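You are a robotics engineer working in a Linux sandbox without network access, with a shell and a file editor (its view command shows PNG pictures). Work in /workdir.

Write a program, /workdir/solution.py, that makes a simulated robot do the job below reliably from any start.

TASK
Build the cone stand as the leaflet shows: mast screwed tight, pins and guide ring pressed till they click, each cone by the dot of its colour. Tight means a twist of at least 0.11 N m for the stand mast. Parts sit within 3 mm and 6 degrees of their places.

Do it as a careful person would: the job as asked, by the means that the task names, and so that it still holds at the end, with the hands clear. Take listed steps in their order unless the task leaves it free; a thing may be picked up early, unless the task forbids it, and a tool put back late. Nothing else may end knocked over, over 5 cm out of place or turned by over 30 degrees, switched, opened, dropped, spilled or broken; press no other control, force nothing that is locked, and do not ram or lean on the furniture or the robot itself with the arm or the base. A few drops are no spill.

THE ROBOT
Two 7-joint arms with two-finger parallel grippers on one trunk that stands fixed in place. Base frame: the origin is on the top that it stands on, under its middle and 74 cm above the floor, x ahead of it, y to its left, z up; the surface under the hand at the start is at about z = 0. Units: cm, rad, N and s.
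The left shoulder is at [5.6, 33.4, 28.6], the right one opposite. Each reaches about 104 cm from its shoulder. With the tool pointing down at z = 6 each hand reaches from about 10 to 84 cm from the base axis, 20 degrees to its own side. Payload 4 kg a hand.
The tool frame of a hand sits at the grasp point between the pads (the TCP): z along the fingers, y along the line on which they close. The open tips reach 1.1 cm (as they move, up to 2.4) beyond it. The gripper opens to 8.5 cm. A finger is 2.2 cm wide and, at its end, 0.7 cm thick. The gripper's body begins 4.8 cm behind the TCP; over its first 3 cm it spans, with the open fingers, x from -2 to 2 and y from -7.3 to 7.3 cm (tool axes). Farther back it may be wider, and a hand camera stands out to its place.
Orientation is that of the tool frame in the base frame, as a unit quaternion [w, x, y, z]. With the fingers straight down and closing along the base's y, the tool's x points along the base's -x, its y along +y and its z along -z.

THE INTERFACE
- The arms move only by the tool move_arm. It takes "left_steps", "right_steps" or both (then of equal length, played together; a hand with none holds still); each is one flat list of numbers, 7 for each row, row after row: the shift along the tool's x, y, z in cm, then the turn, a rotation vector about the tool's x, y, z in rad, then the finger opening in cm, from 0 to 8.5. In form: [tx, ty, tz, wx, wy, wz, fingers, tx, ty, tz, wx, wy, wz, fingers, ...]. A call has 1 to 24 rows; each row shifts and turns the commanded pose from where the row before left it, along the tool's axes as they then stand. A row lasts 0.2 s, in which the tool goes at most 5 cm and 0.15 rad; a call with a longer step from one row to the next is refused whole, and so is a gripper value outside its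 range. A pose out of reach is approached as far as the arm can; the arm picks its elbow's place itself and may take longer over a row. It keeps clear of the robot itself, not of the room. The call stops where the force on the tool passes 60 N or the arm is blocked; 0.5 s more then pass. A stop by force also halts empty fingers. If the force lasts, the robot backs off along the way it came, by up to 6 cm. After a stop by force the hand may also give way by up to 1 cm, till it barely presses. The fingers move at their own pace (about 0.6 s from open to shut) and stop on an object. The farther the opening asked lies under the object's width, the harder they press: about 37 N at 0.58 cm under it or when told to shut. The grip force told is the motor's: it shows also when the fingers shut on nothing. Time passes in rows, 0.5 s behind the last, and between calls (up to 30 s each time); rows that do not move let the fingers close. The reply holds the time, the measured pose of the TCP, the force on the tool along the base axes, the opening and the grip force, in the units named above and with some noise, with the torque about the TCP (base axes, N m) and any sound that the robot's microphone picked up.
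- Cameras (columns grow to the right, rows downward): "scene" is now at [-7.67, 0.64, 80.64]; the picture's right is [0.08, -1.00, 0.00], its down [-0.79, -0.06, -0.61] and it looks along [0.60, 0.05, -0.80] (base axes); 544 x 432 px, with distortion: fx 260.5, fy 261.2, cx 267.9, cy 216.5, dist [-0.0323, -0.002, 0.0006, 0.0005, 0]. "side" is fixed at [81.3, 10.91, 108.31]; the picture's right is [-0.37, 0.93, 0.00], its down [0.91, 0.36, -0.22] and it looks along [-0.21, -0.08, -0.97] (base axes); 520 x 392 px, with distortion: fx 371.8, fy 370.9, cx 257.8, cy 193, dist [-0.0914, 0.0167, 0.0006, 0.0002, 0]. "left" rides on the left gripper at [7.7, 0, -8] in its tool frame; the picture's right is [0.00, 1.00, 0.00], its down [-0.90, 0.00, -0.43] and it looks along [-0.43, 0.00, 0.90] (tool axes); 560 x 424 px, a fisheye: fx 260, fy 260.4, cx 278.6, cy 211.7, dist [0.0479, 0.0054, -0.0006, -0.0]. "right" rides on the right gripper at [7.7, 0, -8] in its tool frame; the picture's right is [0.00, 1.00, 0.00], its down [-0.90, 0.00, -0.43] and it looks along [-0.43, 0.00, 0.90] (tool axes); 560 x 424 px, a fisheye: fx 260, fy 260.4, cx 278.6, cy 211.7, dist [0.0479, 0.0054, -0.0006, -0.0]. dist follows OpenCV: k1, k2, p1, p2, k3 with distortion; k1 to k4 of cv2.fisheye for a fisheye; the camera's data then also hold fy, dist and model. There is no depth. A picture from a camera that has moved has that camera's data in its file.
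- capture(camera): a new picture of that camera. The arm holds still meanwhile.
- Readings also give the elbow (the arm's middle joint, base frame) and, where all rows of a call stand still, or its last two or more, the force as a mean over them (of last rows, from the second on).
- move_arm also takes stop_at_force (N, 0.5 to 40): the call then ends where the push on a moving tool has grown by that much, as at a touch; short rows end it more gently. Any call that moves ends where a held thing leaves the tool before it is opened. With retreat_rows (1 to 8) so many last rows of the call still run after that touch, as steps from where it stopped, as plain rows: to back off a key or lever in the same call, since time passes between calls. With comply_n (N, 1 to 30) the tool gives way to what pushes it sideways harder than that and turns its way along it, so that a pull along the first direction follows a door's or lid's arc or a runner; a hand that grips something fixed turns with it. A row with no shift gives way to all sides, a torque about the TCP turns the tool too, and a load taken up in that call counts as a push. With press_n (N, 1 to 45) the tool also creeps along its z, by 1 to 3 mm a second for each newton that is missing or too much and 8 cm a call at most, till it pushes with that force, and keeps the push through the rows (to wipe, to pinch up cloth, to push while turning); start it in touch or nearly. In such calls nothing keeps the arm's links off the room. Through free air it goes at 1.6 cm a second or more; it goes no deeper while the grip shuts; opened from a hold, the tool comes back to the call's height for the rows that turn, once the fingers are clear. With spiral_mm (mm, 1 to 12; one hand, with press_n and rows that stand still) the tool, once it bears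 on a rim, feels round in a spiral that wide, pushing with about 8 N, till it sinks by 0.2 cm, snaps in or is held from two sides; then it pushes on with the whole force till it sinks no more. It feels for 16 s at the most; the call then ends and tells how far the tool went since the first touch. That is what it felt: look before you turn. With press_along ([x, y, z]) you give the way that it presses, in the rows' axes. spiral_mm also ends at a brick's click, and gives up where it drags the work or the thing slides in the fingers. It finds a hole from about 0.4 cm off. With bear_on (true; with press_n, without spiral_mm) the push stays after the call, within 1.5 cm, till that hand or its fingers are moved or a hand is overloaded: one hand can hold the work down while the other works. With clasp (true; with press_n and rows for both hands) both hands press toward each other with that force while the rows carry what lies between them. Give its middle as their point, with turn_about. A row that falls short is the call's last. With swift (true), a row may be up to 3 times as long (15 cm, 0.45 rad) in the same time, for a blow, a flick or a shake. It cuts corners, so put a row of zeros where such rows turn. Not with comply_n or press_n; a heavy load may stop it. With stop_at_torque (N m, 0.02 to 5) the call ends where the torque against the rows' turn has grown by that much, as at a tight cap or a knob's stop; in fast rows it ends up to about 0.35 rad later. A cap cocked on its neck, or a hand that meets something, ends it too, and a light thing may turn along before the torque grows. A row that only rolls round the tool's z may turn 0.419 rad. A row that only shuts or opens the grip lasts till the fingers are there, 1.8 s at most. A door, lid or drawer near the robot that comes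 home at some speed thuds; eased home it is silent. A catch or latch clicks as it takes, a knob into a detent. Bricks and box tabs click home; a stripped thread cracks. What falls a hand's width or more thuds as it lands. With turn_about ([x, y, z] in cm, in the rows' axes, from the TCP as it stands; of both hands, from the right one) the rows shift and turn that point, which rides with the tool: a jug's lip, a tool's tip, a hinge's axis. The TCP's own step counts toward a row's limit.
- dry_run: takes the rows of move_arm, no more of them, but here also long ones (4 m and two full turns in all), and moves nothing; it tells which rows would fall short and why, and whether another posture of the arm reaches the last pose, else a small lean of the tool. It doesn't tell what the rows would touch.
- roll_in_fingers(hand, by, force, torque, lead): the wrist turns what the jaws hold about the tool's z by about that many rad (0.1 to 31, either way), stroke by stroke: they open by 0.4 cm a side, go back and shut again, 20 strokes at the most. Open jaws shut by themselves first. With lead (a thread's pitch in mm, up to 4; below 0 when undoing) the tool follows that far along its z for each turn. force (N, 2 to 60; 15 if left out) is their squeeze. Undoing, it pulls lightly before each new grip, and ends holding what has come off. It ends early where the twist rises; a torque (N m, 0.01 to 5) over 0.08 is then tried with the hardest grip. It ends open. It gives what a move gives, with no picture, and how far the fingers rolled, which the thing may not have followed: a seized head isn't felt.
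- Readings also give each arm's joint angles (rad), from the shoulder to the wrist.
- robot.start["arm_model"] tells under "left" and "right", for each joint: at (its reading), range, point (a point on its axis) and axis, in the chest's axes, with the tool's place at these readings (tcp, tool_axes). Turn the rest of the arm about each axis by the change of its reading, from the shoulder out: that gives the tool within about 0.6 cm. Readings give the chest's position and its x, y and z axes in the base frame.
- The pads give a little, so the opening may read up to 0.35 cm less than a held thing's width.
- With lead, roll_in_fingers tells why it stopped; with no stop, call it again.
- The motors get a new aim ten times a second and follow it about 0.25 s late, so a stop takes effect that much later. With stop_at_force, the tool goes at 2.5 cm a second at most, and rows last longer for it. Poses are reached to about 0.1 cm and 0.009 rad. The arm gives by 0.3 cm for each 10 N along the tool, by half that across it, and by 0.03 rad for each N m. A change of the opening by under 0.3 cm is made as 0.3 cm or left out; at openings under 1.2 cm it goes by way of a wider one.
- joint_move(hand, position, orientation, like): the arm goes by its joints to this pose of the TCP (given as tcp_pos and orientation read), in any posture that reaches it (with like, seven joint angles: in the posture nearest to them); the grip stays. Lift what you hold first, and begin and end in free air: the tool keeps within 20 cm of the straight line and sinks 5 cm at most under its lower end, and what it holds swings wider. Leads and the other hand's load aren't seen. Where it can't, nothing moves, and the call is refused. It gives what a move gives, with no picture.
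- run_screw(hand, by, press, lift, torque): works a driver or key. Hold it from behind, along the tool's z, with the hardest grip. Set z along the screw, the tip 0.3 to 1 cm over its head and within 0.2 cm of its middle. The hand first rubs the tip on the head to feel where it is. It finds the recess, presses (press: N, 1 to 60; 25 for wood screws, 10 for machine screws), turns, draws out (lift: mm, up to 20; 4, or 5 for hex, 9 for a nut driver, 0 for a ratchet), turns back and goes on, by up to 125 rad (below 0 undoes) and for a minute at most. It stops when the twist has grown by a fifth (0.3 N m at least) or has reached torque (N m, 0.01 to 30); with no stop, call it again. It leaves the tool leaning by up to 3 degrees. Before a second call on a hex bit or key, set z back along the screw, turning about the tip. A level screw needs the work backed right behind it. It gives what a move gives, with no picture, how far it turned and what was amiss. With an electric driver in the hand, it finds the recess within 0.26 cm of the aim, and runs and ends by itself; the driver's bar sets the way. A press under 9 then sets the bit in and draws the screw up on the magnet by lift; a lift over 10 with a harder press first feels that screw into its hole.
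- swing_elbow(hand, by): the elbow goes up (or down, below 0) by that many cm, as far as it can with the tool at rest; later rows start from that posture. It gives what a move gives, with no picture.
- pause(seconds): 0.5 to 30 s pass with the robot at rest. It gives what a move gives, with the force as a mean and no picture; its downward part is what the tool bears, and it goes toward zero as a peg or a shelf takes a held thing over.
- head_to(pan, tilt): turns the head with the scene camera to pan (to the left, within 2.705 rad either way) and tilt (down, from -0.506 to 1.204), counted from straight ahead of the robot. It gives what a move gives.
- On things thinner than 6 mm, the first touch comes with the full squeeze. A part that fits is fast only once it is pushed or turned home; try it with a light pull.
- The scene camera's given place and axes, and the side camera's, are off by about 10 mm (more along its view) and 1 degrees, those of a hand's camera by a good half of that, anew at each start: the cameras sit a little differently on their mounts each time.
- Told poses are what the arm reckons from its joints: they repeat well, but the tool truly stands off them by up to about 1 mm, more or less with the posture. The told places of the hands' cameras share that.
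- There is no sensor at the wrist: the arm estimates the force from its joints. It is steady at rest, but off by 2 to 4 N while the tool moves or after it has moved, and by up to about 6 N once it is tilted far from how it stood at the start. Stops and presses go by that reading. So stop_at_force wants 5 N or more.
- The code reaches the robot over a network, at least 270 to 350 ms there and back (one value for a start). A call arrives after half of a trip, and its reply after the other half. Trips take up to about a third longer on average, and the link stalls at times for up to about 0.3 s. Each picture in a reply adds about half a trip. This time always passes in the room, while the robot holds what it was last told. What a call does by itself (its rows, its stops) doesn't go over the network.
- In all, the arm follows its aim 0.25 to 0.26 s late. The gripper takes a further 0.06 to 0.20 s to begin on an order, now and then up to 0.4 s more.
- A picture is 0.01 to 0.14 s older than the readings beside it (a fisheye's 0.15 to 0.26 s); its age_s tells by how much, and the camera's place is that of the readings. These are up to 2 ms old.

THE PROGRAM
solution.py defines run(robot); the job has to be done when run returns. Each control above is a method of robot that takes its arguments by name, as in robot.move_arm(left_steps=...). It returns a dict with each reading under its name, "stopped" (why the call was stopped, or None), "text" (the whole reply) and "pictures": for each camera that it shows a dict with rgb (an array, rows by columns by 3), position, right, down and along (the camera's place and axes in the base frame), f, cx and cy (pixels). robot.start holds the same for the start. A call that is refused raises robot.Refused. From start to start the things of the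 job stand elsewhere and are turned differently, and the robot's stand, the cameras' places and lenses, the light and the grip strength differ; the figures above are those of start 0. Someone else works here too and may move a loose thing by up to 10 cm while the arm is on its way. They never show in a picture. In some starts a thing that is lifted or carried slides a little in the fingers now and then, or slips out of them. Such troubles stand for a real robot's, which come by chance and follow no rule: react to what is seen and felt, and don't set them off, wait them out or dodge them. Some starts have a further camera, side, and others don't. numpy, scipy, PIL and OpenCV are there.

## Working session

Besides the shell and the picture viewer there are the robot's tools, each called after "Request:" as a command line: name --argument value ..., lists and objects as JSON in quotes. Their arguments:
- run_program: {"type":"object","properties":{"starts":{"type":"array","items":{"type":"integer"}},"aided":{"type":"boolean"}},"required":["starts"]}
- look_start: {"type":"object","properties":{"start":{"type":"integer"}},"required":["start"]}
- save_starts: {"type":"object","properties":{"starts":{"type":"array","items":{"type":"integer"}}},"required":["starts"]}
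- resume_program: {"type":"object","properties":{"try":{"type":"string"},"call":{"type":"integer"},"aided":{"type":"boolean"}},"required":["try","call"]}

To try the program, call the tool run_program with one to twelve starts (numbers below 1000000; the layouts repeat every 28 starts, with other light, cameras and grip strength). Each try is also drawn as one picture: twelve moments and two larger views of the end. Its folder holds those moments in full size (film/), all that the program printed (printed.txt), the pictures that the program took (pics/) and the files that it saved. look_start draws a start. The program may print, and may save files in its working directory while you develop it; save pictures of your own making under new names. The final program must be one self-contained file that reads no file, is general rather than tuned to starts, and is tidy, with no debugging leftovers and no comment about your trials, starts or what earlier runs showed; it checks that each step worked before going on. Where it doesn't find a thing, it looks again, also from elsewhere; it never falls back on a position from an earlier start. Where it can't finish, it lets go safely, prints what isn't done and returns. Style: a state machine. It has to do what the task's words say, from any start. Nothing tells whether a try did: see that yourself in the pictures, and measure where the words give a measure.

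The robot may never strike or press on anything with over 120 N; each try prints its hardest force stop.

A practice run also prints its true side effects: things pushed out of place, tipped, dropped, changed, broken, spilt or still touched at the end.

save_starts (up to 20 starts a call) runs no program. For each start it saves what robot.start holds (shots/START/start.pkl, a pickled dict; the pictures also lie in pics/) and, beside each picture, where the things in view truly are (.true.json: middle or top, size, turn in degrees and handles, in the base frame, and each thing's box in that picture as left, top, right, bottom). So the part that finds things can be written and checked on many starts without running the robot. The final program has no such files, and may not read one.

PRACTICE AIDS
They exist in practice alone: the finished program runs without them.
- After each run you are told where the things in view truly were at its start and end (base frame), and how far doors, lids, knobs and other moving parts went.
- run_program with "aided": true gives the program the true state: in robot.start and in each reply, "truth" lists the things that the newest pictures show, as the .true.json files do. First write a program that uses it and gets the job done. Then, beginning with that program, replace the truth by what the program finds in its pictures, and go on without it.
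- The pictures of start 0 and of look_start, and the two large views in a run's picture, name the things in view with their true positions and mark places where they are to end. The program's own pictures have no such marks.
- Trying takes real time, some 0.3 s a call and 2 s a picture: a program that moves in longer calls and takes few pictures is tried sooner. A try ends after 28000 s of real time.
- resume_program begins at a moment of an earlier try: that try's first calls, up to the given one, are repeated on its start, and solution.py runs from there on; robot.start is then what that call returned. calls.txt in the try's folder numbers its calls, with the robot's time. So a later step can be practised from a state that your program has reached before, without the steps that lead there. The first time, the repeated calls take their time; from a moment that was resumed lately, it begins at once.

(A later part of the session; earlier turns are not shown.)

```bash
cd /workdir; wc -l src/*.py dev_tail.py tu.py; cat src/a_geometry.py
```

```text
   282 src/a_geometry.py
   379 src/b_vision.py
   196 src/c_search.py
   243 src/d_planning.py
   176 src/e_hand.py
   292 src/f_bench.py
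   497 src/g_job.py
    96 dev_tail.py
   141 tu.py
  2302 total
"""Builds the cone stand in the leaflet's order: mast, pins, holders, cones, guide ring.

Lengths are in cm, angles in rad, forces in N. Every part is a solid of revolution whose
own frame has its origin in the middle of its lower end and z along its axis.
"""
import collections
import itertools

import cv2
import numpy as np
from scipy.ndimage import gaussian_filter1d
from scipy.optimize import least_squares
from scipy.spatial import ConvexHull
from scipy.spatial.distance import cdist
from scipy.spatial.transform import Rotation

# ---------------------------------------------------------------------------- geometry

X, Y, Z = np.eye(3)
DOWN = np.diag([-1.0, 1.0, -1.0])


def vec(*values):
    return np.array(values, float)


def norm(v):
    return np.sqrt(np.einsum("...i,...i", v, v))


def unit(v):
    return v / (norm(v)[..., None] + 1e-12)


def wrap(angle, period=2 * np.pi):
    return (angle + period / 2) % period - period / 2


def turn(rotvec):
    return Rotation.from_rotvec(rotvec).as_matrix()


def heading(angle):
    """Level unit vectors at these angles."""
    angle = np.asarray(angle, float)
    return np.stack([np.cos(angle), np.sin(angle), 0 * angle], -1)


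def bearing(v):
    return np.arctan2(v[..., 1], v[..., 0])


def swing(a, b):
    """Rotation vector of the shortest turn from direction a to direction b."""
    axis = np.cross(a, b)
    return unit(axis) * np.arctan2(norm(axis), np.sum(a * b, -1))[..., None]


def ramp(x, zero, one):
    return np.clip((x - zero) / (one - zero), 0, 1)


def angles(count):
    return np.arange(count) * 2 * np.pi / count


class Pose:
    def __init__(self, p=(0, 0, 0), R=np.eye(3)):
        self.p, self.R = np.array(p, float), R

    def __matmul__(self, other):
        return Pose(self.apply(other.p), self.R @ other.R)

    def inverse(self):
        return Pose(-self.R.T @ self.p, self.R.T)

    def apply(self, points):
        return points @ self.R.T + self.p

    def local(self, points):
        return (points - self.p) @ self.R

    def shifted(self, shift):
        return Pose(self.p + shift, self.R)

    def turned(self, rotvec, about):
        R = turn(rotvec)
        return Pose(about + R @ (self.p - about), R @ self.R)

    def at(self, height):
        """The point on the z axis at this height."""
        return self.p + height * self.axis

    @property
    def axis(self):
        return self.R[:, 2]

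    @property
    def tilt(self):
        return np.arccos(np.clip(self.R[2, 2], -1, 1))

    @property
    def yaw(self):
        return bearing(self.R[:, 0])


# ---------------------------------------------------------------------------- the kit

class Solid:
    """One evenly coloured piece of a part, given by its (height, radius) profile."""

    def __init__(self, look, *profile):
        self.look = look
        self.h, self.r = np.array(profile, float).T
        self.middle = (self.h[0] + self.h[-1]) / 2
        heights = np.linspace(self.h[0], self.h[-1], 9)[1:-1]
        ring = self.radius(heights)[:, None, None] * heading(angles(5))
        self.skin = (self.r[:, None, None] * heading(angles(12)) + self.h[:, None, None] * Z).reshape(-1, 3)
        self.inside = (0.75 * ring + heights[:, None, None] * Z).reshape(-1, 3)
        self.around = (ring + 0.6 * unit(ring) + heights[:, None, None] * Z).reshape(-1, 3)

    def radius(self, h):
        return np.interp(h, self.h, self.r, left=-1.0, right=-1.0)

    def crossed(self, eye, points, beyond=False, skin=0.02):
        """Whether the sight lines to these points (and on beyond them) pass through it."""
        ray = unit(points - eye)
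        flat = np.maximum(ray[:, 0] ** 2 + ray[:, 1] ** 2, 1e-9)
        nearest = -(ray[:, :2] @ eye[:2]) / flat
        miss = eye[:2] @ eye[:2] - flat * nearest ** 2
        half = np.sqrt(np.maximum(self.r.max() ** 2 - miss, 0) / flat)
        rise = np.where(abs(ray[:, 2]) < 1e-6, 1e-6, ray[:, 2])
        ends = np.sort((self.h[[0, -1]] + [skin, -skin] - eye[2]) / rise[:, None], 1)
        first = np.maximum(np.maximum(nearest - half, ends[:, 0]), 0)
        last = np.minimum(nearest + half, ends[:, 1])
        if not beyond:
            last = np.minimum(last, norm(points - eye) - 0.1)
        steps = first[:, None] + (last - first)[:, None] * np.linspace(0, 1, 40)
        q = eye + steps[..., None] * ray[:, None]
        return (last > first) & (norm(q[..., :2]) < self.radius(q[..., 2]) - skin).any(1)

    def outline(self, eye, spacing):
        """Points of the silhouette seen from eye, with its tangents and outward directions."""
        rows = []
        for h, r in zip(self.h, self.r):
            out = heading(angles(int(np.clip(2 * np.pi * r / spacing, 12, 64))))
            rows.append((r * out + h * Z, np.cross(Z, out), out))
        for h0, h1, r0, r1 in zip(self.h, self.h[1:], self.r, self.r[1:]):
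            slope = (r1 - r0) / (h1 - h0)
            cosine = (r0 + slope * (eye[2] - h0)) / (norm(eye[:2]) + 1e-9)
            if h1 - h0 > 0.25 and abs(cosine) < 1:
                h = np.linspace(h0, h1, int(np.clip((h1 - h0) / spacing, 1, 30)) + 2)[1:-1, None]
                for side in (-1, 1):
                    out = heading(bearing(eye) + side * np.arccos(cosine)) + 0 * h
                    rows.append(((r0 + slope * (h - h0)) * out + h * Z, Z + slope * out, out))
        points, tangents, outward = (np.vstack(column) for column in zip(*rows))
        keep = ~self.crossed(eye, points, beyond=True, skin=0.015)
        return points[keep], tangents[keep], outward[keep]


class Kind:
    """A sort of part: its pieces (the first is the one searched for) and how it is held."""

    def __init__(self, name, solids, grip_height, opening, lying):
        self.name, self.solids = name, solids
        self.grip_height = grip_height      # where the middle of the pads goes
        self.grip_width = self.width(grip_height)
        self.opening = opening              # of the fingers on their way to it
        self.lying = lying                  # on its side: height of the origin, rise of the axis
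        self.length = max(solid.h[-1] for solid in solids)
        self.rims = vec(*[(0, side * self.radius(h), h) for h in np.linspace(0.02, 0.98, 12) * self.length
                          for side in (-1, 1)])
        self.balls = np.array([ball for h in np.arange(0.28, self.length, 0.7) for ball in self.balls_at(h)])

    def radius(self, h):
        return np.max([solid.radius(h) for solid in self.solids], 0)

    def width(self, height):
        """What the fingers close to with the middle of the pads at this height."""
        return 2 * self.radius(height + np.linspace(-1.5, 1.5, 7)).max()

    def balls_at(self, h):
        """Balls (x, y, z, radius) that fill the part at this height."""
        radius = max(self.radius(h), self.radius(h + 0.4))
        size = min(radius, max(0.7, min(h, self.length - h) + 0.4))
        if size > radius - 0.45:
            return [(0, 0, min(h, self.length + 0.3 - radius), radius)]
        return [(*((radius - size) * out + h * Z), size) for out in heading(angles(8))]


def cone_kind(colour):
    thread = Solid(colour, (0.3, 2.33), (8.45, 1.74), (9.0, 1.0))
    core = Solid("steel", (9.0, 0.93), (9.99, 0.87))
    bore = Solid("shade", (9.99, 0.59), (10.0, 0.59))
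    foot = Solid(None, (0.0, 2.42), (0.3, 2.42))
    return Kind(colour + " cone", [thread, core, bore, foot], 8.3, 6.2, (2.42, -0.07))


COLOURS = ("red", "yellow", "green", "blue")
MAST = Kind("mast", [Solid("purple", (16.9, 1.1), (19.9, 1.1)),
                     Solid("steel", (0.0, 0.8), (16.9, 0.8)),
                     Solid("steel", (19.9, 0.4), (21.2, 0.4))], 18.2, 4.6, (0.8, 0.018))
PIN = Kind("pin", [Solid("purple", (0.0, 0.22), (0.12, 0.33), (1.2, 0.33), (1.201, 0.8), (1.5, 0.8),
                         (1.501, 0.4), (8.5, 0.4), (8.8, 0.22))], 3.85, 2.6, (0.87, -0.056))
HOLDER = Kind("holder", [Solid("dark", (0.3, 1.32), (4.05, 0.95), (4.2, 0.82)),
                         Solid("steel", (0.0, 2.2), (0.3, 2.2))], 3.7, 4.4, (2.1, -0.32))
RING = Kind("guide ring", [Solid("purple", (0.0, 1.08), (2.5, 1.08), (2.7, 0.92))], 2.6, 4.4, None)
CONES = {colour: cone_kind(colour) for colour in COLOURS}
KIT = {MAST: 1, PIN: 4, HOLDER: 4, **{cone: 1 for cone in CONES.values()}, RING: 1}

RING_RADIUS, WIRE_RADIUS = 7.05, 0.2
HOOP, SPOKES = heading(angles(48)), np.repeat(heading(angles(4)), 8, 0)
WIRES = WIRE_RADIUS * Z + np.vstack([RING_RADIUS * HOOP, SPOKES * np.tile(np.linspace(2, 6.3, 8), 4)[:, None]])
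RING.rims = WIRES[1::2]
RING.balls = np.vstack([RING.balls, np.c_[RING.rims, np.full(len(RING.rims), 0.4)]])

BASE_HALF, BASE_TOP = 9.0, 1.8
CORNERS = vec([1, 1, 0], [-1, 1, 0], [-1, -1, 0], [1, -1, 0])
HOLES, HOLE_RADIUS = 5.0 * CORNERS + BASE_TOP * Z, 0.38
DOTS, DOT_RADIUS = 7.9 * CORNERS + BASE_TOP * Z, 0.74
TRAY_FLOOR, PIN_IN_RACK, CRADLE_AXIS = 0.45, 0.8, 2.1

# The leaflet's stand is a wedge; its sheet leans back from the front edge.
LEAFLET = vec(*[(x, y, z) for x in (-21, 21) for y, z in ((-9.65, 0), (5.2, 26.5), (9.65, 0))])


class Part:
    def __init__(self, kind, pose):
        self.kind, self.pose = kind, pose
        self.slot = None                    # set once it is built in

    @property
    def centre(self):
        return self.pose.at(self.kind.length / 2)

    @property
    def balls(self):
        return np.c_[self.pose.apply(self.kind.balls[:, :3]), self.kind.balls[:, 3]]

    @property
    def upright(self):
        return self.pose.tilt < 0.5


# ---------------------------------------------------------------------------- the gripper

CAMERA_MOUNT = Pose((7.687, 0.0, -7.995), np.array([[0.0, -0.9026, -0.4305],
                                                    [1.0, 0.0, 0.0],
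                                                    [0.0, -0.4305, 0.9026]]))
PAD_LENGTH = 3.75


def tip_reach(opening):
    """How far the fingertips stand beyond the TCP."""
    return 1.05 + 5.5 * (np.sqrt(1 - ((opening / 2 - 0.49) / 5.7) ** 2) - 0.751)


def gripper_hulls(opening):
    """Convex pieces of the gripper that its own camera sees, as corners in the tool frame."""
    y, tip = opening / 2, tip_reach(opening)
    sections = [(1.2, [(y - 0.05, tip + 0.1), (y + 0.8, tip + 0.1), (y + 1.55, tip - 0.6),
                       (y + 1.55, tip - 4.2), (y - 0.05, tip - 4.2)]),
                (1.45, [(y + 0.6, tip - 3.5), (y + 3.0, tip - 3.7), (7.2, -6.0), (6.4, -8.8),
                        (y + 1.0, tip - 5.0)]),
                (2.05, [(y + 0.05, tip - 4.0), (y + 1.6, tip - 4.0), (2.2, -7.5), (0.5, -7.0)]),
                (2.05, [(0.0, -4.6), (2.2, -4.5), (4.4, -8.0), (0.0, -8.0)])]
    return [vec(*[(x, side * a, b) for a, b in section for x in (-half, half)])
            for half, section in sections for side in (-1, 1)]


def gripper_balls(opening):
    """Balls (x, y, z, radius) that fill the gripper, its camera and the wrist, in the tool frame."""
    y, tip, outer = opening / 2, tip_reach(opening), 4.9 + 0.1 * opening
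    side = [(x, y + 0.42, tip - 0.48, 0.48) for x in (-0.68, 0, 0.68)]
    side += [(x, y + 0.72, tip - back, 0.78) for x in (-0.4, 0.4) for back in (1.4, 2.4, 3.4)]
    side += [(0, y + 1.7, tip - 4.9, 1.6), (0, (y + 1.7 + outer) / 2, tip / 2 - 5.5, 1.7),
             (0, outer, -6.2, 1.7), (0, 4.2, -8.2, 2.0), (0, 2.0, -7.6, 2.3),
             (6.5, 3.0, -15.3, 1.9), (4.0, 3.2, -15.3, 1.8)]
    middle = [(0, 0, -6.9, 2.2), (-3.9, 0, -9, 2.0), (-3.9, 0, -11, 2.0), (8.3, 0, -9.7, 2.1),
              (5.5, 0, -11, 1.8), (6.5, 0, -15.3, 1.9), (0, 0, -27, 5.3), (0, 0, -31, 6.0)]
    middle += [(0, 0, -back, 3.95) for back in (11.5, 14, 17, 20, 23)]
    return np.vstack([side, np.array(side) * [1, -1, 1, 1], middle])
```

```bash
cd /workdir; cat src/e_hand.py; cat dev_tail.py
```

```text
# ---------------------------------------------------------------------------- the hands

class Setback(Exception):
    """A step did not go as planned."""


class NoWay(Setback):
    """There is no clear way to a pose; nothing has moved."""


class Link:
    """The robot, its latest readings, and whether it has heard a part click home."""

    def __init__(self, robot):
        self.robot, self.readings = robot, robot.start
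        self.clicked = False

    def call(self, control, **arguments):
        try:
            self.readings = getattr(self.robot, control)(**arguments)
        except self.robot.Refused as refusal:
            raise Setback(f"{control} was refused: {refusal}") from refusal
        self.clicked |= any(sound in str(self.readings.get("heard")) for sound in ("snap", "click"))
        return self.readings

    def picture(self, camera):
        return self.robot.capture(camera=camera)["pictures"][camera]


class Hand(Arm):
    def __init__(self, link, name):
        super().__init__(name)
        self.link, self.name = link, name
        self.mount = CAMERA_MOUNT
        self.asked = min(self.opening, 8.5)
        self.load = None                    # the part in the fingers, posed in the tool frame
        self.camera_offset = told_camera(link.readings["pictures"][name]).p - (self.pose @ CAMERA_MOUNT).p
        self.parking = Pose((36, 62 * self.side, 33), turn((np.pi + 0.75 * self.side) * Z) @ DOWN)

    def reading(self, name):
        return self.link.readings[f"{self.name}_{name}"]

    @property
    def pose(self):
        R = Rotation.from_quat(np.roll(self.reading("orientation"), -1)).as_matrix()
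        return Pose(self.reading("tcp_pos"), R)

    @property
    def opening(self):
        return self.reading("opening")

    @property
    def here(self):
        return self.coordinates([self.pose], -self.side * self.reading("joint angles")[6])[0]

    @property
    def carried(self):
        """The load, posed in the robot's frame."""
        return Part(self.load.kind, self.pose @ self.load.pose)

    @property
    def holding(self):
        return self.asked == 0 and self.opening > 0.4

    @property
    def wound_up(self):
        """Whether the shoulder has turned over into the posture in which it soon meets its stop."""
        joints = self.reading("joint angles")
        return joints[1] < 0 or abs(joints[0]) > 2.2

    def tool_balls(self):
        if self.load:
            return np.vstack([gripper_balls(self.opening), self.load.balls])
        return np.unique(np.vstack([gripper_balls(self.opening), gripper_balls(self.asked)]), axis=0)

    def body(self):
        return self.balls(self.here[None], self.tool_balls(), np.array(self.reading("elbow")))[0]

    def look(self):
        picture = self.link.picture(self.name)
        tool = told_camera(picture).shifted(-self.camera_offset) @ CAMERA_MOUNT.inverse()
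        return View(picture, self, tool, self.opening)

    def steps(self, poses):
        """The rows that lead from where the tool is through these poses."""
        moves = [a.inverse() @ b for a, b in zip([self.pose] + poses, poses)]
        rows = [[*move.p, *Rotation.from_matrix(move.R).as_rotvec(), self.asked] for move in moves]
        return {f"{self.name}_steps": np.ravel(rows).tolist()}

    def follow(self, poses, **options):
        """Moves through the poses. Returns whether a touch that was asked for ended the move."""
        for i in range(0, len(poses), 24):
            stopped = self.link.call("move_arm", **self.steps(poses[i:i + 24]), **options)["stopped"]
            if self.load and not self.holding:
                raise Setback(f"the {self.load.kind.name} has left the fingers")
            if stopped and not options:
                raise Setback(f"the {self.name} arm was stopped: {stopped}")
            if stopped:
                return True
        return False

    def glide(self, goal, step=2.0, **options):
        """Goes straight to a nearby pose."""
        start = self.here
        end = self.coordinates([goal], self.twist(start[None])[0])[0]
        return self.follow(poses_of(between(start, end, step, 0.1)), **options)

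    def shift(self, shift, step=2.0, **options):
        shares = np.linspace(0, 1, int(norm(shift) / step) + 2)[1:]
        return self.follow([self.pose.shifted(share * shift) for share in shares], **options)

    def centre(self, point, goal):
        """Shifts the tool until this point of its frame is at the goal, as nearly as the arm can."""
        for _ in range(3):
            miss = goal - self.pose.apply(point)
            coarse = abs(miss) > [0.056, 0.056, 0.1]
            if not coarse.any():
                break
            self.shift(miss * coarse)

    def in_reach(self, route):
        count = 24 // (len(route) - 1)
        q = np.vstack([np.linspace(a, b, count + 1)[1:] for a, b in zip(route, route[1:])])
        try:
            return "fall short" not in self.link.robot.dry_run(**self.steps(poses_of(q)))["text"]
        except self.link.robot.Refused:
            return False

    def travel(self, goal, obstacles):
        """Goes round the obstacles to a pose."""
        router = Router(self, self.here, self.coordinates([goal])[0], self.tool_balls(), obstacles)
        route = next(filter(self.in_reach, router.routes()), None)
        if route is None:
            raise NoWay(f"the {self.name} hand finds no clear way to {goal.p.round()}")
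        legs = [between(a, b, 3.0 if self.load else 4.3, 0.13) for a, b in zip(route, route[1:])]
        self.follow(poses_of(np.vstack([np.vstack([leg, leg[-1]]) for leg in legs])))
        if norm(self.pose.p - goal.p) > 1.0 or norm(self.pose.R - goal.R).max() > 0.08:
            raise Setback(f"the {self.name} hand fell short of {goal.p.round()}")

    def unwind(self):
        """Takes the plain posture at the parking place."""
        orientation = np.roll(Rotation.from_matrix(self.parking.R).as_quat(), 1)
        self.link.call("joint_move", hand=self.name, position=self.parking.p.tolist(),
                       orientation=orientation.tolist(), like=[-0.75 * self.side, 0.3, 0, 1.5, 0, 1.3, 0])

    def grip(self, opening):
        self.asked = opening
        self.follow([self.pose] * 2)

    def closes_on(self, width):
        self.grip(0)
        return abs(self.opening - width) < 0.45

    @property
    def pressing_way(self):
        """Where to aim for a plumb push: under load the arm stretches away from its shoulder."""
        return unit(-Z - 0.004 * (self.pose.p - self.shoulder) * [1, 1, 0])

    def press(self, force, rows=6, **options):
        """Pushes straight down on the spot, and keeps the push up."""
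        along = self.pressing_way @ self.pose.R
        self.follow([self.pose] * rows, press_n=force, press_along=along.tolist(), **options)

    def ease(self):
        """Takes a push back."""
        if self.reading("contact_force")[2] > 9:
            self.press(5)

    @staticmethod
    def viewpoints(aim, distance, leans, aside=0.0):
        """Tool poses at these leans from which the camera has aim this far ahead and to its right."""
        sight = CAMERA_MOUNT.p + distance * vec(-0.3, 0, 0.954) + aside * Y
        spins = turn(angles(16)[:, None] * Z) @ DOWN
        return [Pose(aim - R @ sight, R) for lean in leans for R in turn(lean) @ spins]


# ======== development only
import pickle, time, traceback, sys, builtins
OUT = []
def say(*a): OUT.append(' '.join(map(str, a)))
def print(*a, **k): say('!!', *a); builtins.print(f'{REC[0].t:.0f}s [{len(REC[0].log)-1}]', *a)
REC = []
def dump_pose(p): return None if p is None else (p.p.copy(), p.R.copy())
NAMES = {'stand mast': 'mast', 'spool pin': 'pin', 'cone holder': 'holder', 'guide ring': 'guide ring', **{f'{c} rayon cone': f'{c} cone' for c in COLOURS}}
class Recorder:
    def __init__(s, robot):
        s.r = robot; s.start = robot.start; s.Refused = robot.Refused; s.job = None; s.state = ''; s.t = 0; s.truth = []
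        s.log = [('start', {}, s.slim(robot.start), None)]
    def slim(s, r):
        r = dict(r)
        if 'pictures' in r: r['pictures'] = {c: {k: v for k, v in p.items() if k != 'rgb'} for c, p in r['pictures'].items()}
        return r
    def belief(s):
        j = s.job; b = j.bench
        return dict(state=s.state, base=dump_pose(b.base), leaflet=dump_pose(b.leaflet), hand=j.hand and j.hand.name,
                    slot=j.slot and (j.slot.kind.name, j.slot.place), parts=[(p.kind.name, dump_pose(p.pose), bool(p.slot)) for p in b.parts],
                    hands={h.name: dict(mount=dump_pose(h.mount), offset=h.camera_offset, opening=h.opening, tool=dump_pose(h.pose), load=h.load and (h.load.kind.name, dump_pose(h.load.pose))) for h in j.hands})
    def true_error(s, part):
        c = [t for t in s.truth if NAMES.get(t['name']) == part.kind.name]
        if not c: return ''
        t = min(c, key=lambda t: norm(part.centre - t['centre']))
        return f' ERR {P3(part.centre - t["centre"])} tilt {np.degrees(part.pose.tilt):.0f}/{t.get("tilt", 0)}'
    def __getattr__(s, name):
        def f(**kw):
            bel = s.belief()
            try:
                r = getattr(s.r, name)(**kw)
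            except s.Refused as e:
                s.log.append((name, kw, 'REFUSED ' + str(e), bel)); say('REFUSED', name, e); raise
            s.log.append((name, kw, s.slim(r), bel)); s.t = r.get('time_s', s.t)
            if name == 'capture' and 'truth' in r: s.truth = r['truth'] if isinstance(r['truth'], list) else r['truth'].get('things', [])
            opts = {k: v for k, v in kw.items() if 'steps' not in k and 'along' not in k}
            j = s.job; info = ''
            if name == 'move_arm' and s.state in DETAIL and j.hand.load and j.hand.name + '_steps' in kw:
                old, j.link.readings = j.link.readings, r
                c = j.bench.base.inverse() @ j.hand.carried.pose
                info = f'at {P3(c.p - j.slot.place)} ax {np.round(c.axis[:2], 3).tolist()} F {j.hand.reading("contact_force")} op {j.hand.opening}'
                j.link.readings = old
            if name == 'roll_in_fingers': info = f'rolled {r.get("fingers rolled")}'; opts = ''
            if info or r.get('stopped') or r.get('heard') or name == 'joint_move':
                st = str(r.get('stopped') or '')
                say(f'      [{len(s.log)-1}]', name.replace('move_arm', ''), opts or '', 'touch' if 'as much as was asked' in st else st[:150], r.get('heard') or '', info)
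            if r.get('heard') and s.state not in ('click',): builtins.print(f'{s.t:.0f}s heard', r['heard'], 'in', s.state)
            if name == 'dry_run' and 'fall short' in r['text']: say('      dry', r['text'][:200])
            return r
        return f
DETAIL = ('align', 'insert', 'settle', 'click', 'start_thread')
def P3(v): return np.round(v, 2).tolist()
def deg(R): return np.round(np.degrees(Rotation.from_matrix(R).as_rotvec()), 1).tolist()
def instrument(rec):
    def wrap_state(name):
        f = getattr(Job, name)
        def g(self):
            t = time.process_time(); rec.state = name
            try: return f(self)
            finally:
                h = self.hand; b = self.bench; info = ''
                if name == 'choose' and self.plan: p = self.plan; info = f'{p.part.kind.name} at {P3(p.part.centre)} {p.hand.name} cost {p.cost:.1f} lean {np.degrees(np.pi-p.grasp.tilt):.0f} -> {P3(self.slot.pose(b.base).p)}'
                if name in ('overlook', 'calibrate', 'relocate') and b.base: info = f'base {P3(b.base.p)} {np.degrees(b.base.yaw):.1f} leaflet {P3(b.leaflet.p)} {np.degrees(b.leaflet.yaw):.0f}'
                if name == 'survey': info = f'{len(b.parts)}: ' + ' | '.join(f'{p.kind.name[:4]} {np.round(p.centre,1).tolist()}' + ('' if p.upright else 'L') for p in b.loose())
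                if name == 'approach': info = f'{P3(self.plan.part.centre)}'
                if name in ('grasp', 'hand_over', 'examine') and h.load: info = f'op {h.opening} in hand {P3(h.load.pose.p)} axis {np.round(h.load.pose.axis,3).tolist()} base {P3(b.base.p)} {np.degrees(b.base.yaw):.1f}'
                if name in ('tighten', 'verify'): info = f'base {P3(b.base.p)} {np.degrees(b.base.yaw):.1f}'
                say(f'{rec.t:6.0f}s [{len(rec.log)-1}] cpu {time.process_time()-t:4.1f} {name} {info}')
        g.__name__ = name
        setattr(Job, name, g)
    for n in 'overlook calibrate survey choose approach grasp hand_over carry examine steady align insert settle click start_thread tighten release verify recover give_up finish put_back inspect relocate'.split():
        if hasattr(Job, n): wrap_state(n)
    fp = fit_part
    def fit_logged(views, kind, pose, *a, **k):
        part, share = fp(views, kind, pose, *a, **k)
        caller = traceback.extract_stack()[-2].name
        if rec.state != 'survey' and caller not in ('fit_held', '<genexpr>', 'fit_resting'): say(f'      fit {caller} {kind.name} x{len(views)} share {share:.2f} moved {P3(part.pose.p-pose.p)} {deg(part.pose.R@pose.R.T)}' + rec.true_error(part))
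        return part, share
    globals()['fit_part'] = fit_logged
    def logged(name):
        f = globals()[name]
        def g(views, part, *a):
            r = f(views, part, *a)
            if rec.state != 'survey': say(f'      {name} {part.kind.name} x{len(views)} share {r[1]:.2f} {"SLID" if r[2:] and r[2] else ""} moved {P3(r[0].pose.p-part.pose.p)} {deg(r[0].pose.R@part.pose.R.T)}' + rec.true_error(r[0]) + ' was' + rec.true_error(part).split('tilt')[0])
            return r
        globals()[name] = g
    logged('fit_held'); logged('fit_resting')
def run(robot):
    rec = Recorder(robot); REC.append(rec); instrument(rec); t = time.time()
    try: rec.job = Job(rec); rec.job.run()
    except Exception: builtins.print(traceback.format_exc()); say(traceback.format_exc())
    finally:
        if type(robot).__name__ != "Mock":
            pickle.dump(rec.log, open('log.pkl', 'wb')); open('dev.txt', 'w').write('\n'.join(OUT) + '\n')
```

```bash
cd /workdir; cat src/g_job.py
```

```text
# ---------------------------------------------------------------------------- the job

MAST_TORQUE = 0.22
THREAD_PITCH_MM = 1.25
SETBACKS_PER_PART = 7
CALIBRATION_VIEWS = ((0, 30, 0), (-1.9, 27, 12), (-0.9, 23, -8), (0, 29, 14), (0.9, 23, 8), (1.9, 27, -12))


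class Job:
    """The state machine. Each state does one step, checks it and returns the next state."""

    def __init__(self, robot):
        self.link = Link(robot)
        self.hands = [Hand(self.link, name) for name in ("left", "right")]
        self.bench = Bench(self.hands)
        self.slots = self.slot = self.plan = self.hand = self.overview = None
        self.focus = None                   # where a part went missing
        self.base_lost = False
        self.views = []
        self.setbacks = collections.Counter()
        self.misses = 0                     # failed attempts with the part in its present grasp

    def run(self):
        state = self.overlook
        while state:
            try:
                state = state()
            except Setback as setback:
                print(f"{state.__name__}: {setback}")
                self.setbacks[self.slot] += 1
                state = self.recover if self.setbacks[self.slot] <= SETBACKS_PER_PART else self.give_up

    def open_slots(self):
        filled = [part.slot for part in self.bench.parts]
        return [slot for slot in self.slots if slot not in filled]

    # ---- finding things

    def overlook(self):
        """Moves the arms out of the head camera's way and finds the base and the leaflet."""
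        for hand in self.hands:
            hand.shift(max(32 - hand.pose.p[2], 0) * Z)
        for hand in self.hands:
            self.bench.park(hand)
        for pan, tilt in ((0, 1.05), (0.45, 0.9), (-0.45, 0.9)):
            self.link.call("head_to", pan=pan, tilt=tilt)
            view = View(self.link.picture("scene"))
            base, score = find_base(view, 50 * X, 45)
            leaflet, match = find_leaflet(view, base)
            if score > 0.4 and match > 0.4:
                self.overview, self.bench.base, self.bench.leaflet = view, base, leaflet
                self.bench.unseen = 10.5
                return self.calibrate
        raise Setback("the base and the leaflet are not to be seen")

    def calibrate(self):
        """Finds each hand camera's place on its tool, and the base's pose, from views of the base."""
        bench, self.views = self.bench, []
        rough = bench.base
        for hand in self.hands:
            views, sightings = [], []
            for twist, distance, aside in CALIBRATION_VIEWS:
                view = bench.look_at(bench.base.p, distance, hand, twist, aside * hand.side)
                found = view and sight_base(view, refind_base(view, bench.base))
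                if found:
                    bench.base = found[0]
                    views.append(view)
                    sightings.append(found[1])
            if len(views) < 4:
                raise Setback(f"the {hand.name} camera does not make out the base")
            mount, base, errors = fit_mount(views, sightings, bench.base)
            if max(errors) > 1.2:
                raise Setback("the views of the base do not agree")
            hand.mount, bench.base = mount, base
            for view in views:
                view.remount(mount)
            self.views += views
        eye = self.overview.camera.p
        self.overview.camera = self.overview.camera.turned(swing(rough.p - eye, bench.base.p - eye), eye)
        bench.leaflet = find_leaflet(self.overview, bench.base)[0]
        self.slots = leaflet_slots(dot_colours(self.views, bench.base))
        return self.survey

    def survey(self):
        """Looks at the focus, then over the whole table and again from elsewhere, until no part is missing."""
        bench, rounds = self.bench, []
        if self.focus is not None:
            rounds.append([(self.focus + 7 * heading(2.5 * twist), twist) for twist in (-1.6, -0.5, 0.5, 1.6)])
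        for xs, ys in (((24, 48, 72), (-46, -23, 0, 23, 46)), ((16, 38, 60, 78), (-35, -12, 12, 35))):
            aims = filter(bench.beside_leaflet, (vec(x, y, 0) for x in xs for y in ys))
            rounds.append([(aim, None) for aim in sorted(aims, key=bearing)])
        views, self.views, self.focus = self.views, [], None
        for aims in rounds:
            views += filter(None, [bench.look_at(aim, 34, twist=twist) for aim, twist in aims])
            bench.update(views)
            if bench.complete():
                break
        bench.unseen = -9.0
        return self.choose

    def relocate(self):
        """Finds the base again after it has been moved."""
        bench = self.bench
        bench.unseen = 25.0
        for hand in self.hands:
            top = max(28 - (hand.body()[:len(hand.tool_balls()), 2]).min(), 0)
            hand.shift(top * Z)
        for hand in self.hands:
            bench.park(hand)
        free = next(hand for hand in self.hands if not hand.load)
        for twist, aside in ((0, 0), (-1.5, 10), (1.5, -10), (-0.7, -14), (0.7, 14)):
            view = bench.look_at(bench.base.p, 42, free, twist, aside)
            if view and bench.spot_base(view):
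                self.base_lost, bench.unseen = False, -9.0
                return self.carry if bench.other(free).load else self.survey
        raise Setback("the base is not to be seen")

    # ---- fetching a part

    def choose(self):
        """Picks the next slot in the leaflet's order, and a part and a grasp for it."""
        bench, slots = self.bench, self.open_slots()
        if not slots:
            return self.inspect
        slots = [slot for slot in slots if slot.step == slots[0].step]
        slots.sort(key=lambda slot: -norm(slot.pose(bench.base).p))
        options = [(slot, [part]) for slot in slots for part in bench.loose() if slot.holds(part, bench.base)]
        options += [(slot, [part for part in bench.loose() if part.kind is slot.kind]) for slot in slots]
        for slot, parts in options:
            lying_mast = slot.kind is MAST and parts and not parts[0].upright
            self.plan = passing_plan(bench, slot, parts[0]) if lying_mast else direct_plan(bench, slot, parts)
            if self.plan:
                self.link.clicked &= slot is self.slot and slot.holds(self.plan.part, bench.base)
                self.slot, self.hand, self.misses = slot, self.plan.hand, 0
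                return self.approach
        raise Setback(f"no {slots[0].kind.name} is found within reach")

    def approach(self):
        """Goes above the part and makes sure that it and its neighbours are where they were seen."""
        bench, hand, plan = self.bench, self.hand, self.plan
        bench.park(bench.other(hand))
        if hand.wound_up:
            bench.park(hand)
        hand.asked = plan.part.kind.opening
        bench.travel(hand, plan.pick.shifted(approach_rise(plan.part, plan.grasp)))
        view, others = hand.look(), bench.others(plan.part)
        self.focus = plan.part.centre * [1, 1, 0]
        part, share = fit_resting([view], plan.part, others, 0.3)
        if share < 0.4 or presence([view], part, others)[1] < 0.5:
            bench.parts = others
            raise Setback(f"the {part.kind.name} is not where it was")
        for other in bench.loose():
            seen, fill = presence([view], other, bench.others(other))
            if norm(other.centre - part.centre) < 18 and seen > 0.9 and fill < 0.25:
                bench.parts.remove(other)
                raise Setback(f"a {other.kind.name} nearby is not where it was")
        plan.pick = part.pose @ plan.part.pose.inverse() @ plan.pick
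        plan.part.pose = part.pose
        return self.grasp

    def grasp(self):
        bench, hand, plan = self.bench, self.hand, self.plan
        kind, rise = plan.part.kind, approach_rise(plan.part, plan.grasp)
        hand.glide(plan.pick.shifted(rise))
        if hand.shift(plan.pick.p + 0.15 * Z - hand.pose.p, 0.5, stop_at_force=9):
            raise Setback(f"the fingers met something on their way to the {kind.name}")
        hand.centre(0 * Z, plan.pick.p)
        height = MAST_MIDDLE if plan.passing else kind.grip_height
        if not hand.closes_on(kind.width(height)):
            raise Setback(f"the fingers closed to {hand.opening} cm, not on the {kind.name}")
        bench.parts.remove(plan.part)
        held = hand.pose.inverse() @ plan.part.pose
        hand.load = Part(kind, held.shifted(-held.at(height)[1] * Y))
        if self.slot.holds(plan.part, bench.base):
            return self.steady if kind is MAST else self.align
        hand.shift(min(rise[2], 5) * Z, 1.2)
        return self.hand_over if plan.passing else self.carry

    def fit_load(self, hand, views):
        """Refits the part in a hand. Gives it, the share of matching outline and whether it has slid."""
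        tool = next(view.tool for view in views if view.hand is hand)
        part, share, slid = fit_held(views, Part(hand.load.kind, tool @ hand.load.pose), tool, self.bench.parts)
        return Part(part.kind, tool.inverse() @ part.pose), share, slid

    def hand_over(self):
        """Passes the mast from the hand that has it by its middle to the one that will screw it in."""
        bench, giver, taker = self.bench, self.hand, self.bench.other(self.hand)
        give, take = self.plan.passing
        bench.travel(giver, give)
        taker.asked = MAST.opening
        bench.travel(taker, take.shifted(-5.5 * take.axis))
        views = [giver.look(), taker.look()]
        giver.load, share, _ = self.fit_load(giver, views)
        if share < 0.3:
            raise Setback("the mast is not in the fingers as it was taken")
        mast = giver.carried.pose
        take = take.turned(swing(-take.axis, mast.axis), take.p)
        take = Pose(mast.at(grasp_pose(MAST, MAST.grip_height, 0.0).p[2]), take.R)
        taker.glide(take.shifted(-5.5 * take.axis))
        if taker.shift(take.p - taker.pose.p, 0.5, stop_at_force=9):
            raise Setback("the fingers met the mast's head")
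        taker.centre(0 * Z, take.p)
        if not taker.closes_on(MAST.grip_width):
            raise Setback("the second hand missed the mast")
        taker.load, giver.load = Part(MAST, taker.pose.inverse() @ giver.carried.pose), None
        self.hand, self.plan.passing = taker, None
        giver.grip(MAST.opening)
        giver.shift(-6 * giver.pose.axis)
        taker.load = self.fit_load(taker, [giver.look(), taker.look()])[0]
        return self.carry

    # ---- building it in

    def hover(self, slot):
        bench, hand = self.bench, self.hand
        bench.park(bench.other(hand))
        cost, pose = placing(bench, hand, slot, hand.load.pose.inverse())
        if np.isinf(cost):
            raise Setback(f"the {slot.kind.name} can't be brought to its place in this grasp")
        bench.travel(hand, pose.shifted(slot.travel()))

    def carry(self):
        self.hover(self.slot)
        return self.examine

    def side_view(self, first, aim):
        """The other hand's view of a point near the base, placed so that both views agree on the base."""
        bench, covers = self.bench, [self.hand.carried] if self.hand.load else []
        view = bench.look_across(aim, first)
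        base = view and bench.base_in(view, covers, self.slot.kind is RING)
        if base:
            view.camera = bench.base @ base.inverse() @ view.camera
        return view

    def examine(self):
        """Measures the base and the part in one picture, and in case of doubt also from the side."""
        bench, hand, kind = self.bench, self.hand, self.slot.kind
        view = hand.look()
        if not bench.track_base(view, [hand.carried], kind is RING):
            self.base_lost = True
            raise Setback("the base is not where it was")
        load, share, doubt = (hand.load, 1, True) if kind in (MAST, PIN) else self.fit_load(hand, [view])
        side = (doubt or self.misses or share < 0.5) and self.side_view(view, hand.carried.pose.at(0.5))
        if side:
            load, share, _ = self.fit_load(hand, [view, side])
        if share < 0.2:
            raise Setback(f"the {kind.name} is not in the fingers as it was taken")
        hand.load = load
        return self.steady if kind is MAST else self.align

    def steady(self):
        """The free hand pins the base down with its fingertips, so that it doesn't turn with the mast."""
        bench, helper = self.bench, self.bench.other(self.hand)
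        pose = steadying_pose(bench, helper)
        if pose is None:
            raise Setback("the free hand can't reach the base")
        helper.asked = 0
        bench.travel(helper, pose.shifted(3.5 * Z))
        if not helper.shift(-4.5 * Z, 0.3, stop_at_force=6):
            raise Setback("the free hand does not meet the base")
        helper.press(14, 8, bear_on=True)
        bench.track_base(self.hand.look(), [self.hand.carried])
        return self.align

    def engaged(self):
        """Whether the part in hand has entered its slot."""
        return self.link.clicked or self.slot.holds(self.hand.carried, self.bench.base)

    def align(self):
        """Brings the part upright and in line with its slot, just over it unless it is in already."""
        hand, slot, base = self.hand, self.slot, self.bench.base
        part, height = hand.carried.pose, self.height() if self.engaged() else slot.entry + 0.7
        if height > part.p[2]:
            hand.shift((height - part.p[2]) * Z, 0.5)
        part = Pose(slot.pose(base, height).p, turn(swing(part.axis, Z)) @ part.R)
        if slot.kind is RING:
            part = part.turned(wrap(base.yaw - part.yaw, np.pi / 2) * Z, part.p)
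        hand.glide(part @ hand.load.pose.inverse(), 1.0)
        hand.centre(hand.load.pose.p, part.p)
        return self.insert

    def height(self):
        return self.hand.carried.pose.p[2]

    def lower(self, floor):
        """Lowers the part until it bears on something, or down to this height."""
        for force in (6, 8, 10):
            before = self.height()
            self.hand.shift(min(floor - before, -0.1) * Z, 0.33, stop_at_force=force)
            if self.height() < floor + 1.3 or self.height() > before - 0.7:
                break

    def insert(self):
        hand, slot = self.hand, self.slot
        self.lower(slot.seat - 0.3)
        if self.height() > slot.entry - 0.4:
            hand.press(12)
            self.lower(slot.seat - 0.3)
        if self.height() > slot.entry - 0.4 and self.misses:
            hand.press(10, spiral_mm=3)
            self.lower(slot.seat - 0.3)
        if self.height() > min(slot.entry - 0.3, slot.seat + 1.0) and not self.link.clicked:
            raise Setback(f"the {slot.kind.name} does not go in")
        return {MAST: self.start_thread, PIN: self.click, RING: self.click}.get(slot.kind, self.settle)

    def settle(self):
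        """Centres a part that has play on its seat."""
        bench, hand, kind = self.bench, self.hand, self.slot.kind
        view, held = hand.look(), hand.carried.pose
        bench.track_base(view, [hand.carried])
        held = held.shifted((self.slot.seat - held.p[2]) * Z)
        part, share = fit_part([view], kind, held, bench.parts, [0.15, 0.15, 0.02, 0.005, 0.005, 1e-3])
        if share > 0.55:
            hand.load.pose = view.tool.inverse() @ part.pose
        middle = hand.load.centre
        hand.centre(middle, vec(*self.slot.pose(bench.base).p[:2], hand.pose.apply(middle)[2]))
        return self.release

    def click(self):
        """Presses ever harder until the part clicks."""
        hand = self.hand
        for force in (16, 24, 31, 38, 45):
            if not self.link.clicked:
                hand.press(force)
        if not self.link.clicked:
            hand.shift(0.6 * hand.pressing_way, 0.2, stop_at_force=10)
        return self.release

    def start_thread(self):
        """Gives the mast its first half turn without letting go of it."""
        bench, hand = self.bench, self.hand
        tool, mast = hand.pose, hand.carried.pose
        turns = np.arange(0.14, min(hand.twist(hand.here[None])[0] + 1.9, 3.4), 0.14)
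        hand.follow([tool.turned(-angle * mast.axis, mast.p) for angle in turns],
                    press_n=8, stop_at_torque=MAST_TORQUE)
        bench.parts.append(Part(MAST, self.slot.pose(bench.base, self.slot.seat + 0.4)))
        hand.load, self.focus = None, bench.base.p
        hand.grip(3.2)
        return self.tighten

    def tighten(self):
        """Rolls the mast down, with the hand centred on it anew for each turn, until it is tight twice."""
        bench, hand = self.bench, self.hand
        mast, tight = bench.parts[-1], 0
        for _ in range(12):
            view = hand.look()
            bench.track_base(view)
            mast.pose = self.slot.pose(bench.base, mast.pose.p[2])
            if presence([view], mast, bench.others(mast))[1] < 0.5:
                raise Setback("the mast does not stand on its stud")
            grasp = mast.pose.at(grasp_pose(MAST, MAST.grip_height, 0.0).p[2])
            hand.glide(Pose(grasp, turn(swing(hand.pose.axis, -Z)) @ hand.pose.R))
            hand.centre(0 * Z, grasp)
            reply = self.link.call("roll_in_fingers", hand=hand.name, by=6.5, lead=THREAD_PITCH_MM,
                                   torque=MAST_TORQUE)
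            hand.asked, rolled = hand.opening, reply["fingers rolled"]
            mast.pose.p[2] = max(mast.pose.p[2] - rolled * THREAD_PITCH_MM / (20 * np.pi), self.slot.seat)
            tight = tight + 1 if "torque" in str(reply["stopped"]) else 0
            if tight > 1 and rolled < 1.5:
                bench.parts.remove(mast)
                return self.release
        raise Setback("the mast does not get tight")

    def let_go(self, part):
        """Opens the fingers and lifts them clear of the part."""
        hand = self.hand
        hand.ease()
        hand.load = None
        self.bench.parts.append(part)
        hand.grip(part.kind.opening)
        hand.shift((part.pose.at(part.kind.length)[2] + 3.6 - hand.pose.p[2]) * Z, 1.5)

    def release(self):
        part = Part(self.slot.kind, self.slot.pose(self.bench.base))
        part.slot = self.slot
        self.let_go(part)
        if part.kind is MAST:
            self.bench.other(self.hand).shift(4 * Z)
        return self.verify

    def seated(self, part, views, aside, height=0.45):
        """Whether the views show a built-in part in its place, and the part as they show it, if at all."""
        others = self.bench.others(part)
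        rise, lean = (0.25, 0.03) if len(views) > 1 else (0.02, 0.006)
        spread = [0.15, 0.15, rise, lean, lean, 0.05 if part.kind is RING else 1e-3]
        fitted, share = fit_part(views, part.kind, part.pose, others, spread)
        seen, fill = presence(views, fitted, others)
        if seen < 0.5:
            return True, part
        if share < 0.3 or fill < 0.4:
            return False, None
        miss = fitted.centre - part.centre
        return norm(miss[:2]) < aside and miss[2] < height and fitted.pose.tilt < 0.08, fitted

    def check_seat(self, part, views, aside, height=0.45):
        """Takes a built-in part for a loose or a missing one unless the views show it in its place."""
        home, fitted = self.seated(part, views, aside, height)
        if not home:
            self.bench.parts = self.bench.others(part) + [fitted] * bool(fitted)
            self.focus = None if fitted else part.centre * [1, 1, 0]
            raise Setback(f"the {part.kind.name} is not home")

    def verify(self):
        """Looks at the part just set down; in case of doubt, or if it did not click, also from the side."""
        bench, part, view = self.bench, self.bench.parts[-1], self.hand.look()
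        bench.track_base(view, by_mast=part.kind is RING)
        aside = 0.35 if part.kind in (MAST, RING) else 0.2 + 0.04 * self.setbacks[self.slot]
        silent = part.kind in (PIN, RING) and not self.link.clicked
        if silent or not self.seated(part, [view], aside)[0]:
            views = [view, *filter(None, [self.side_view(view, part.centre)])]
            self.check_seat(part, views, aside, 0.2 if silent else 0.45)
        self.focus = None
        return self.choose

    def inspect(self):
        """Checks the finished stand from several sides."""
        bench = self.bench
        sights = [bench.look_at(bench.base.at(8) + 3 * hand.side * Y, 36, hand, twist, aside)
                  for hand in self.hands for twist, aside in ((-1.2, 14), (1.2, -14))]
        views = list(filter(None, sights))
        for part in bench.built():
            if part.kind not in (PIN, HOLDER):
                self.check_seat(part, views, 0.45)
        return self.finish

    # ---- ending, and what follows a setback

    def recover(self):
        """Gets the hands free, then goes on from what they hold. A part that is in its slot stays there."""
        if self.slots is None:
            return self.overlook
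        self.misses += 1
        for hand in self.hands:
            if hand.load and not hand.holding:
                hand.load, self.focus = None, hand.pose.p * [1, 1, 0]
            if hand.load and self.engaged() and (self.misses > 2 or self.base_lost):
                self.focus = hand.carried.centre * [1, 1, 0]
                self.let_go(hand.carried)
            elif not hand.load and self.bench.close_by(hand):
                if hand.holding:
                    hand.grip(min(hand.opening + 1.5, 8.5))
                hand.shift(-5 * hand.pose.axis, 0.5, stop_at_force=12)
        if not any(hand.load for hand in self.hands):
            for hand in self.hands:
                hand.asked = 8.5
            begun = self.slot and any(self.slot.holds(part, self.bench.base) for part in self.bench.loose())
            return self.relocate if self.base_lost else self.choose if begun and self.focus is None else self.survey
        over_slot = norm((self.hand.carried.pose.p - self.slot.pose(self.bench.base).p)[:2]) < 1.5
        if over_slot and self.misses < 4 and not self.base_lost:
            return self.examine
        self.hand.shift(2.5 * Z, 0.5, stop_at_force=12)
        if self.base_lost:
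            return self.relocate
        return self.put_back if self.misses > 3 else self.hand_over if self.plan.passing else self.carry

    def put_back(self):
        """Sets the part down where it was taken from, to take it anew."""
        bench, kind, place = self.bench, self.hand.load.kind, self.plan.part.pose.p
        self.hover(Slot(None, kind, bench.base.local(place), 3.0, 1.0))
        self.lower(-0.3)
        self.focus = place * [1, 1, 0]
        self.let_go(self.hand.carried)
        return self.survey

    def give_up(self):
        """Puts down what is held, takes the hands away and tells what is left to do."""
        steps = [self.put_back] if self.hand and self.hand.load and not self.plan.passing else []
        for step in steps + [self.withdraw]:
            try:
                step()
            except Setback as setback:
                print(f"give_up: {setback}")
        left = [slot.kind.name for slot in self.open_slots()] if self.slots else ["everything"]
        print("Not done:", ", ".join(left) or "the last check of the stand")
        return None

    def withdraw(self):
        for hand in self.hands:
            if hand.load:
                hand.shift((1 - (hand.carried.balls[:, 2]).min()) * Z, 0.5, stop_at_force=8)
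                hand.load = None
            if hand.holding:
                hand.grip(min(hand.opening + 2, 8.5))
                hand.shift(8 * Z)
        for hand in self.hands:
            self.bench.park(hand)

    def finish(self):
        self.withdraw()
        print("The cone stand is built.")
        return None


def run(robot):
    Job(robot).run()
```

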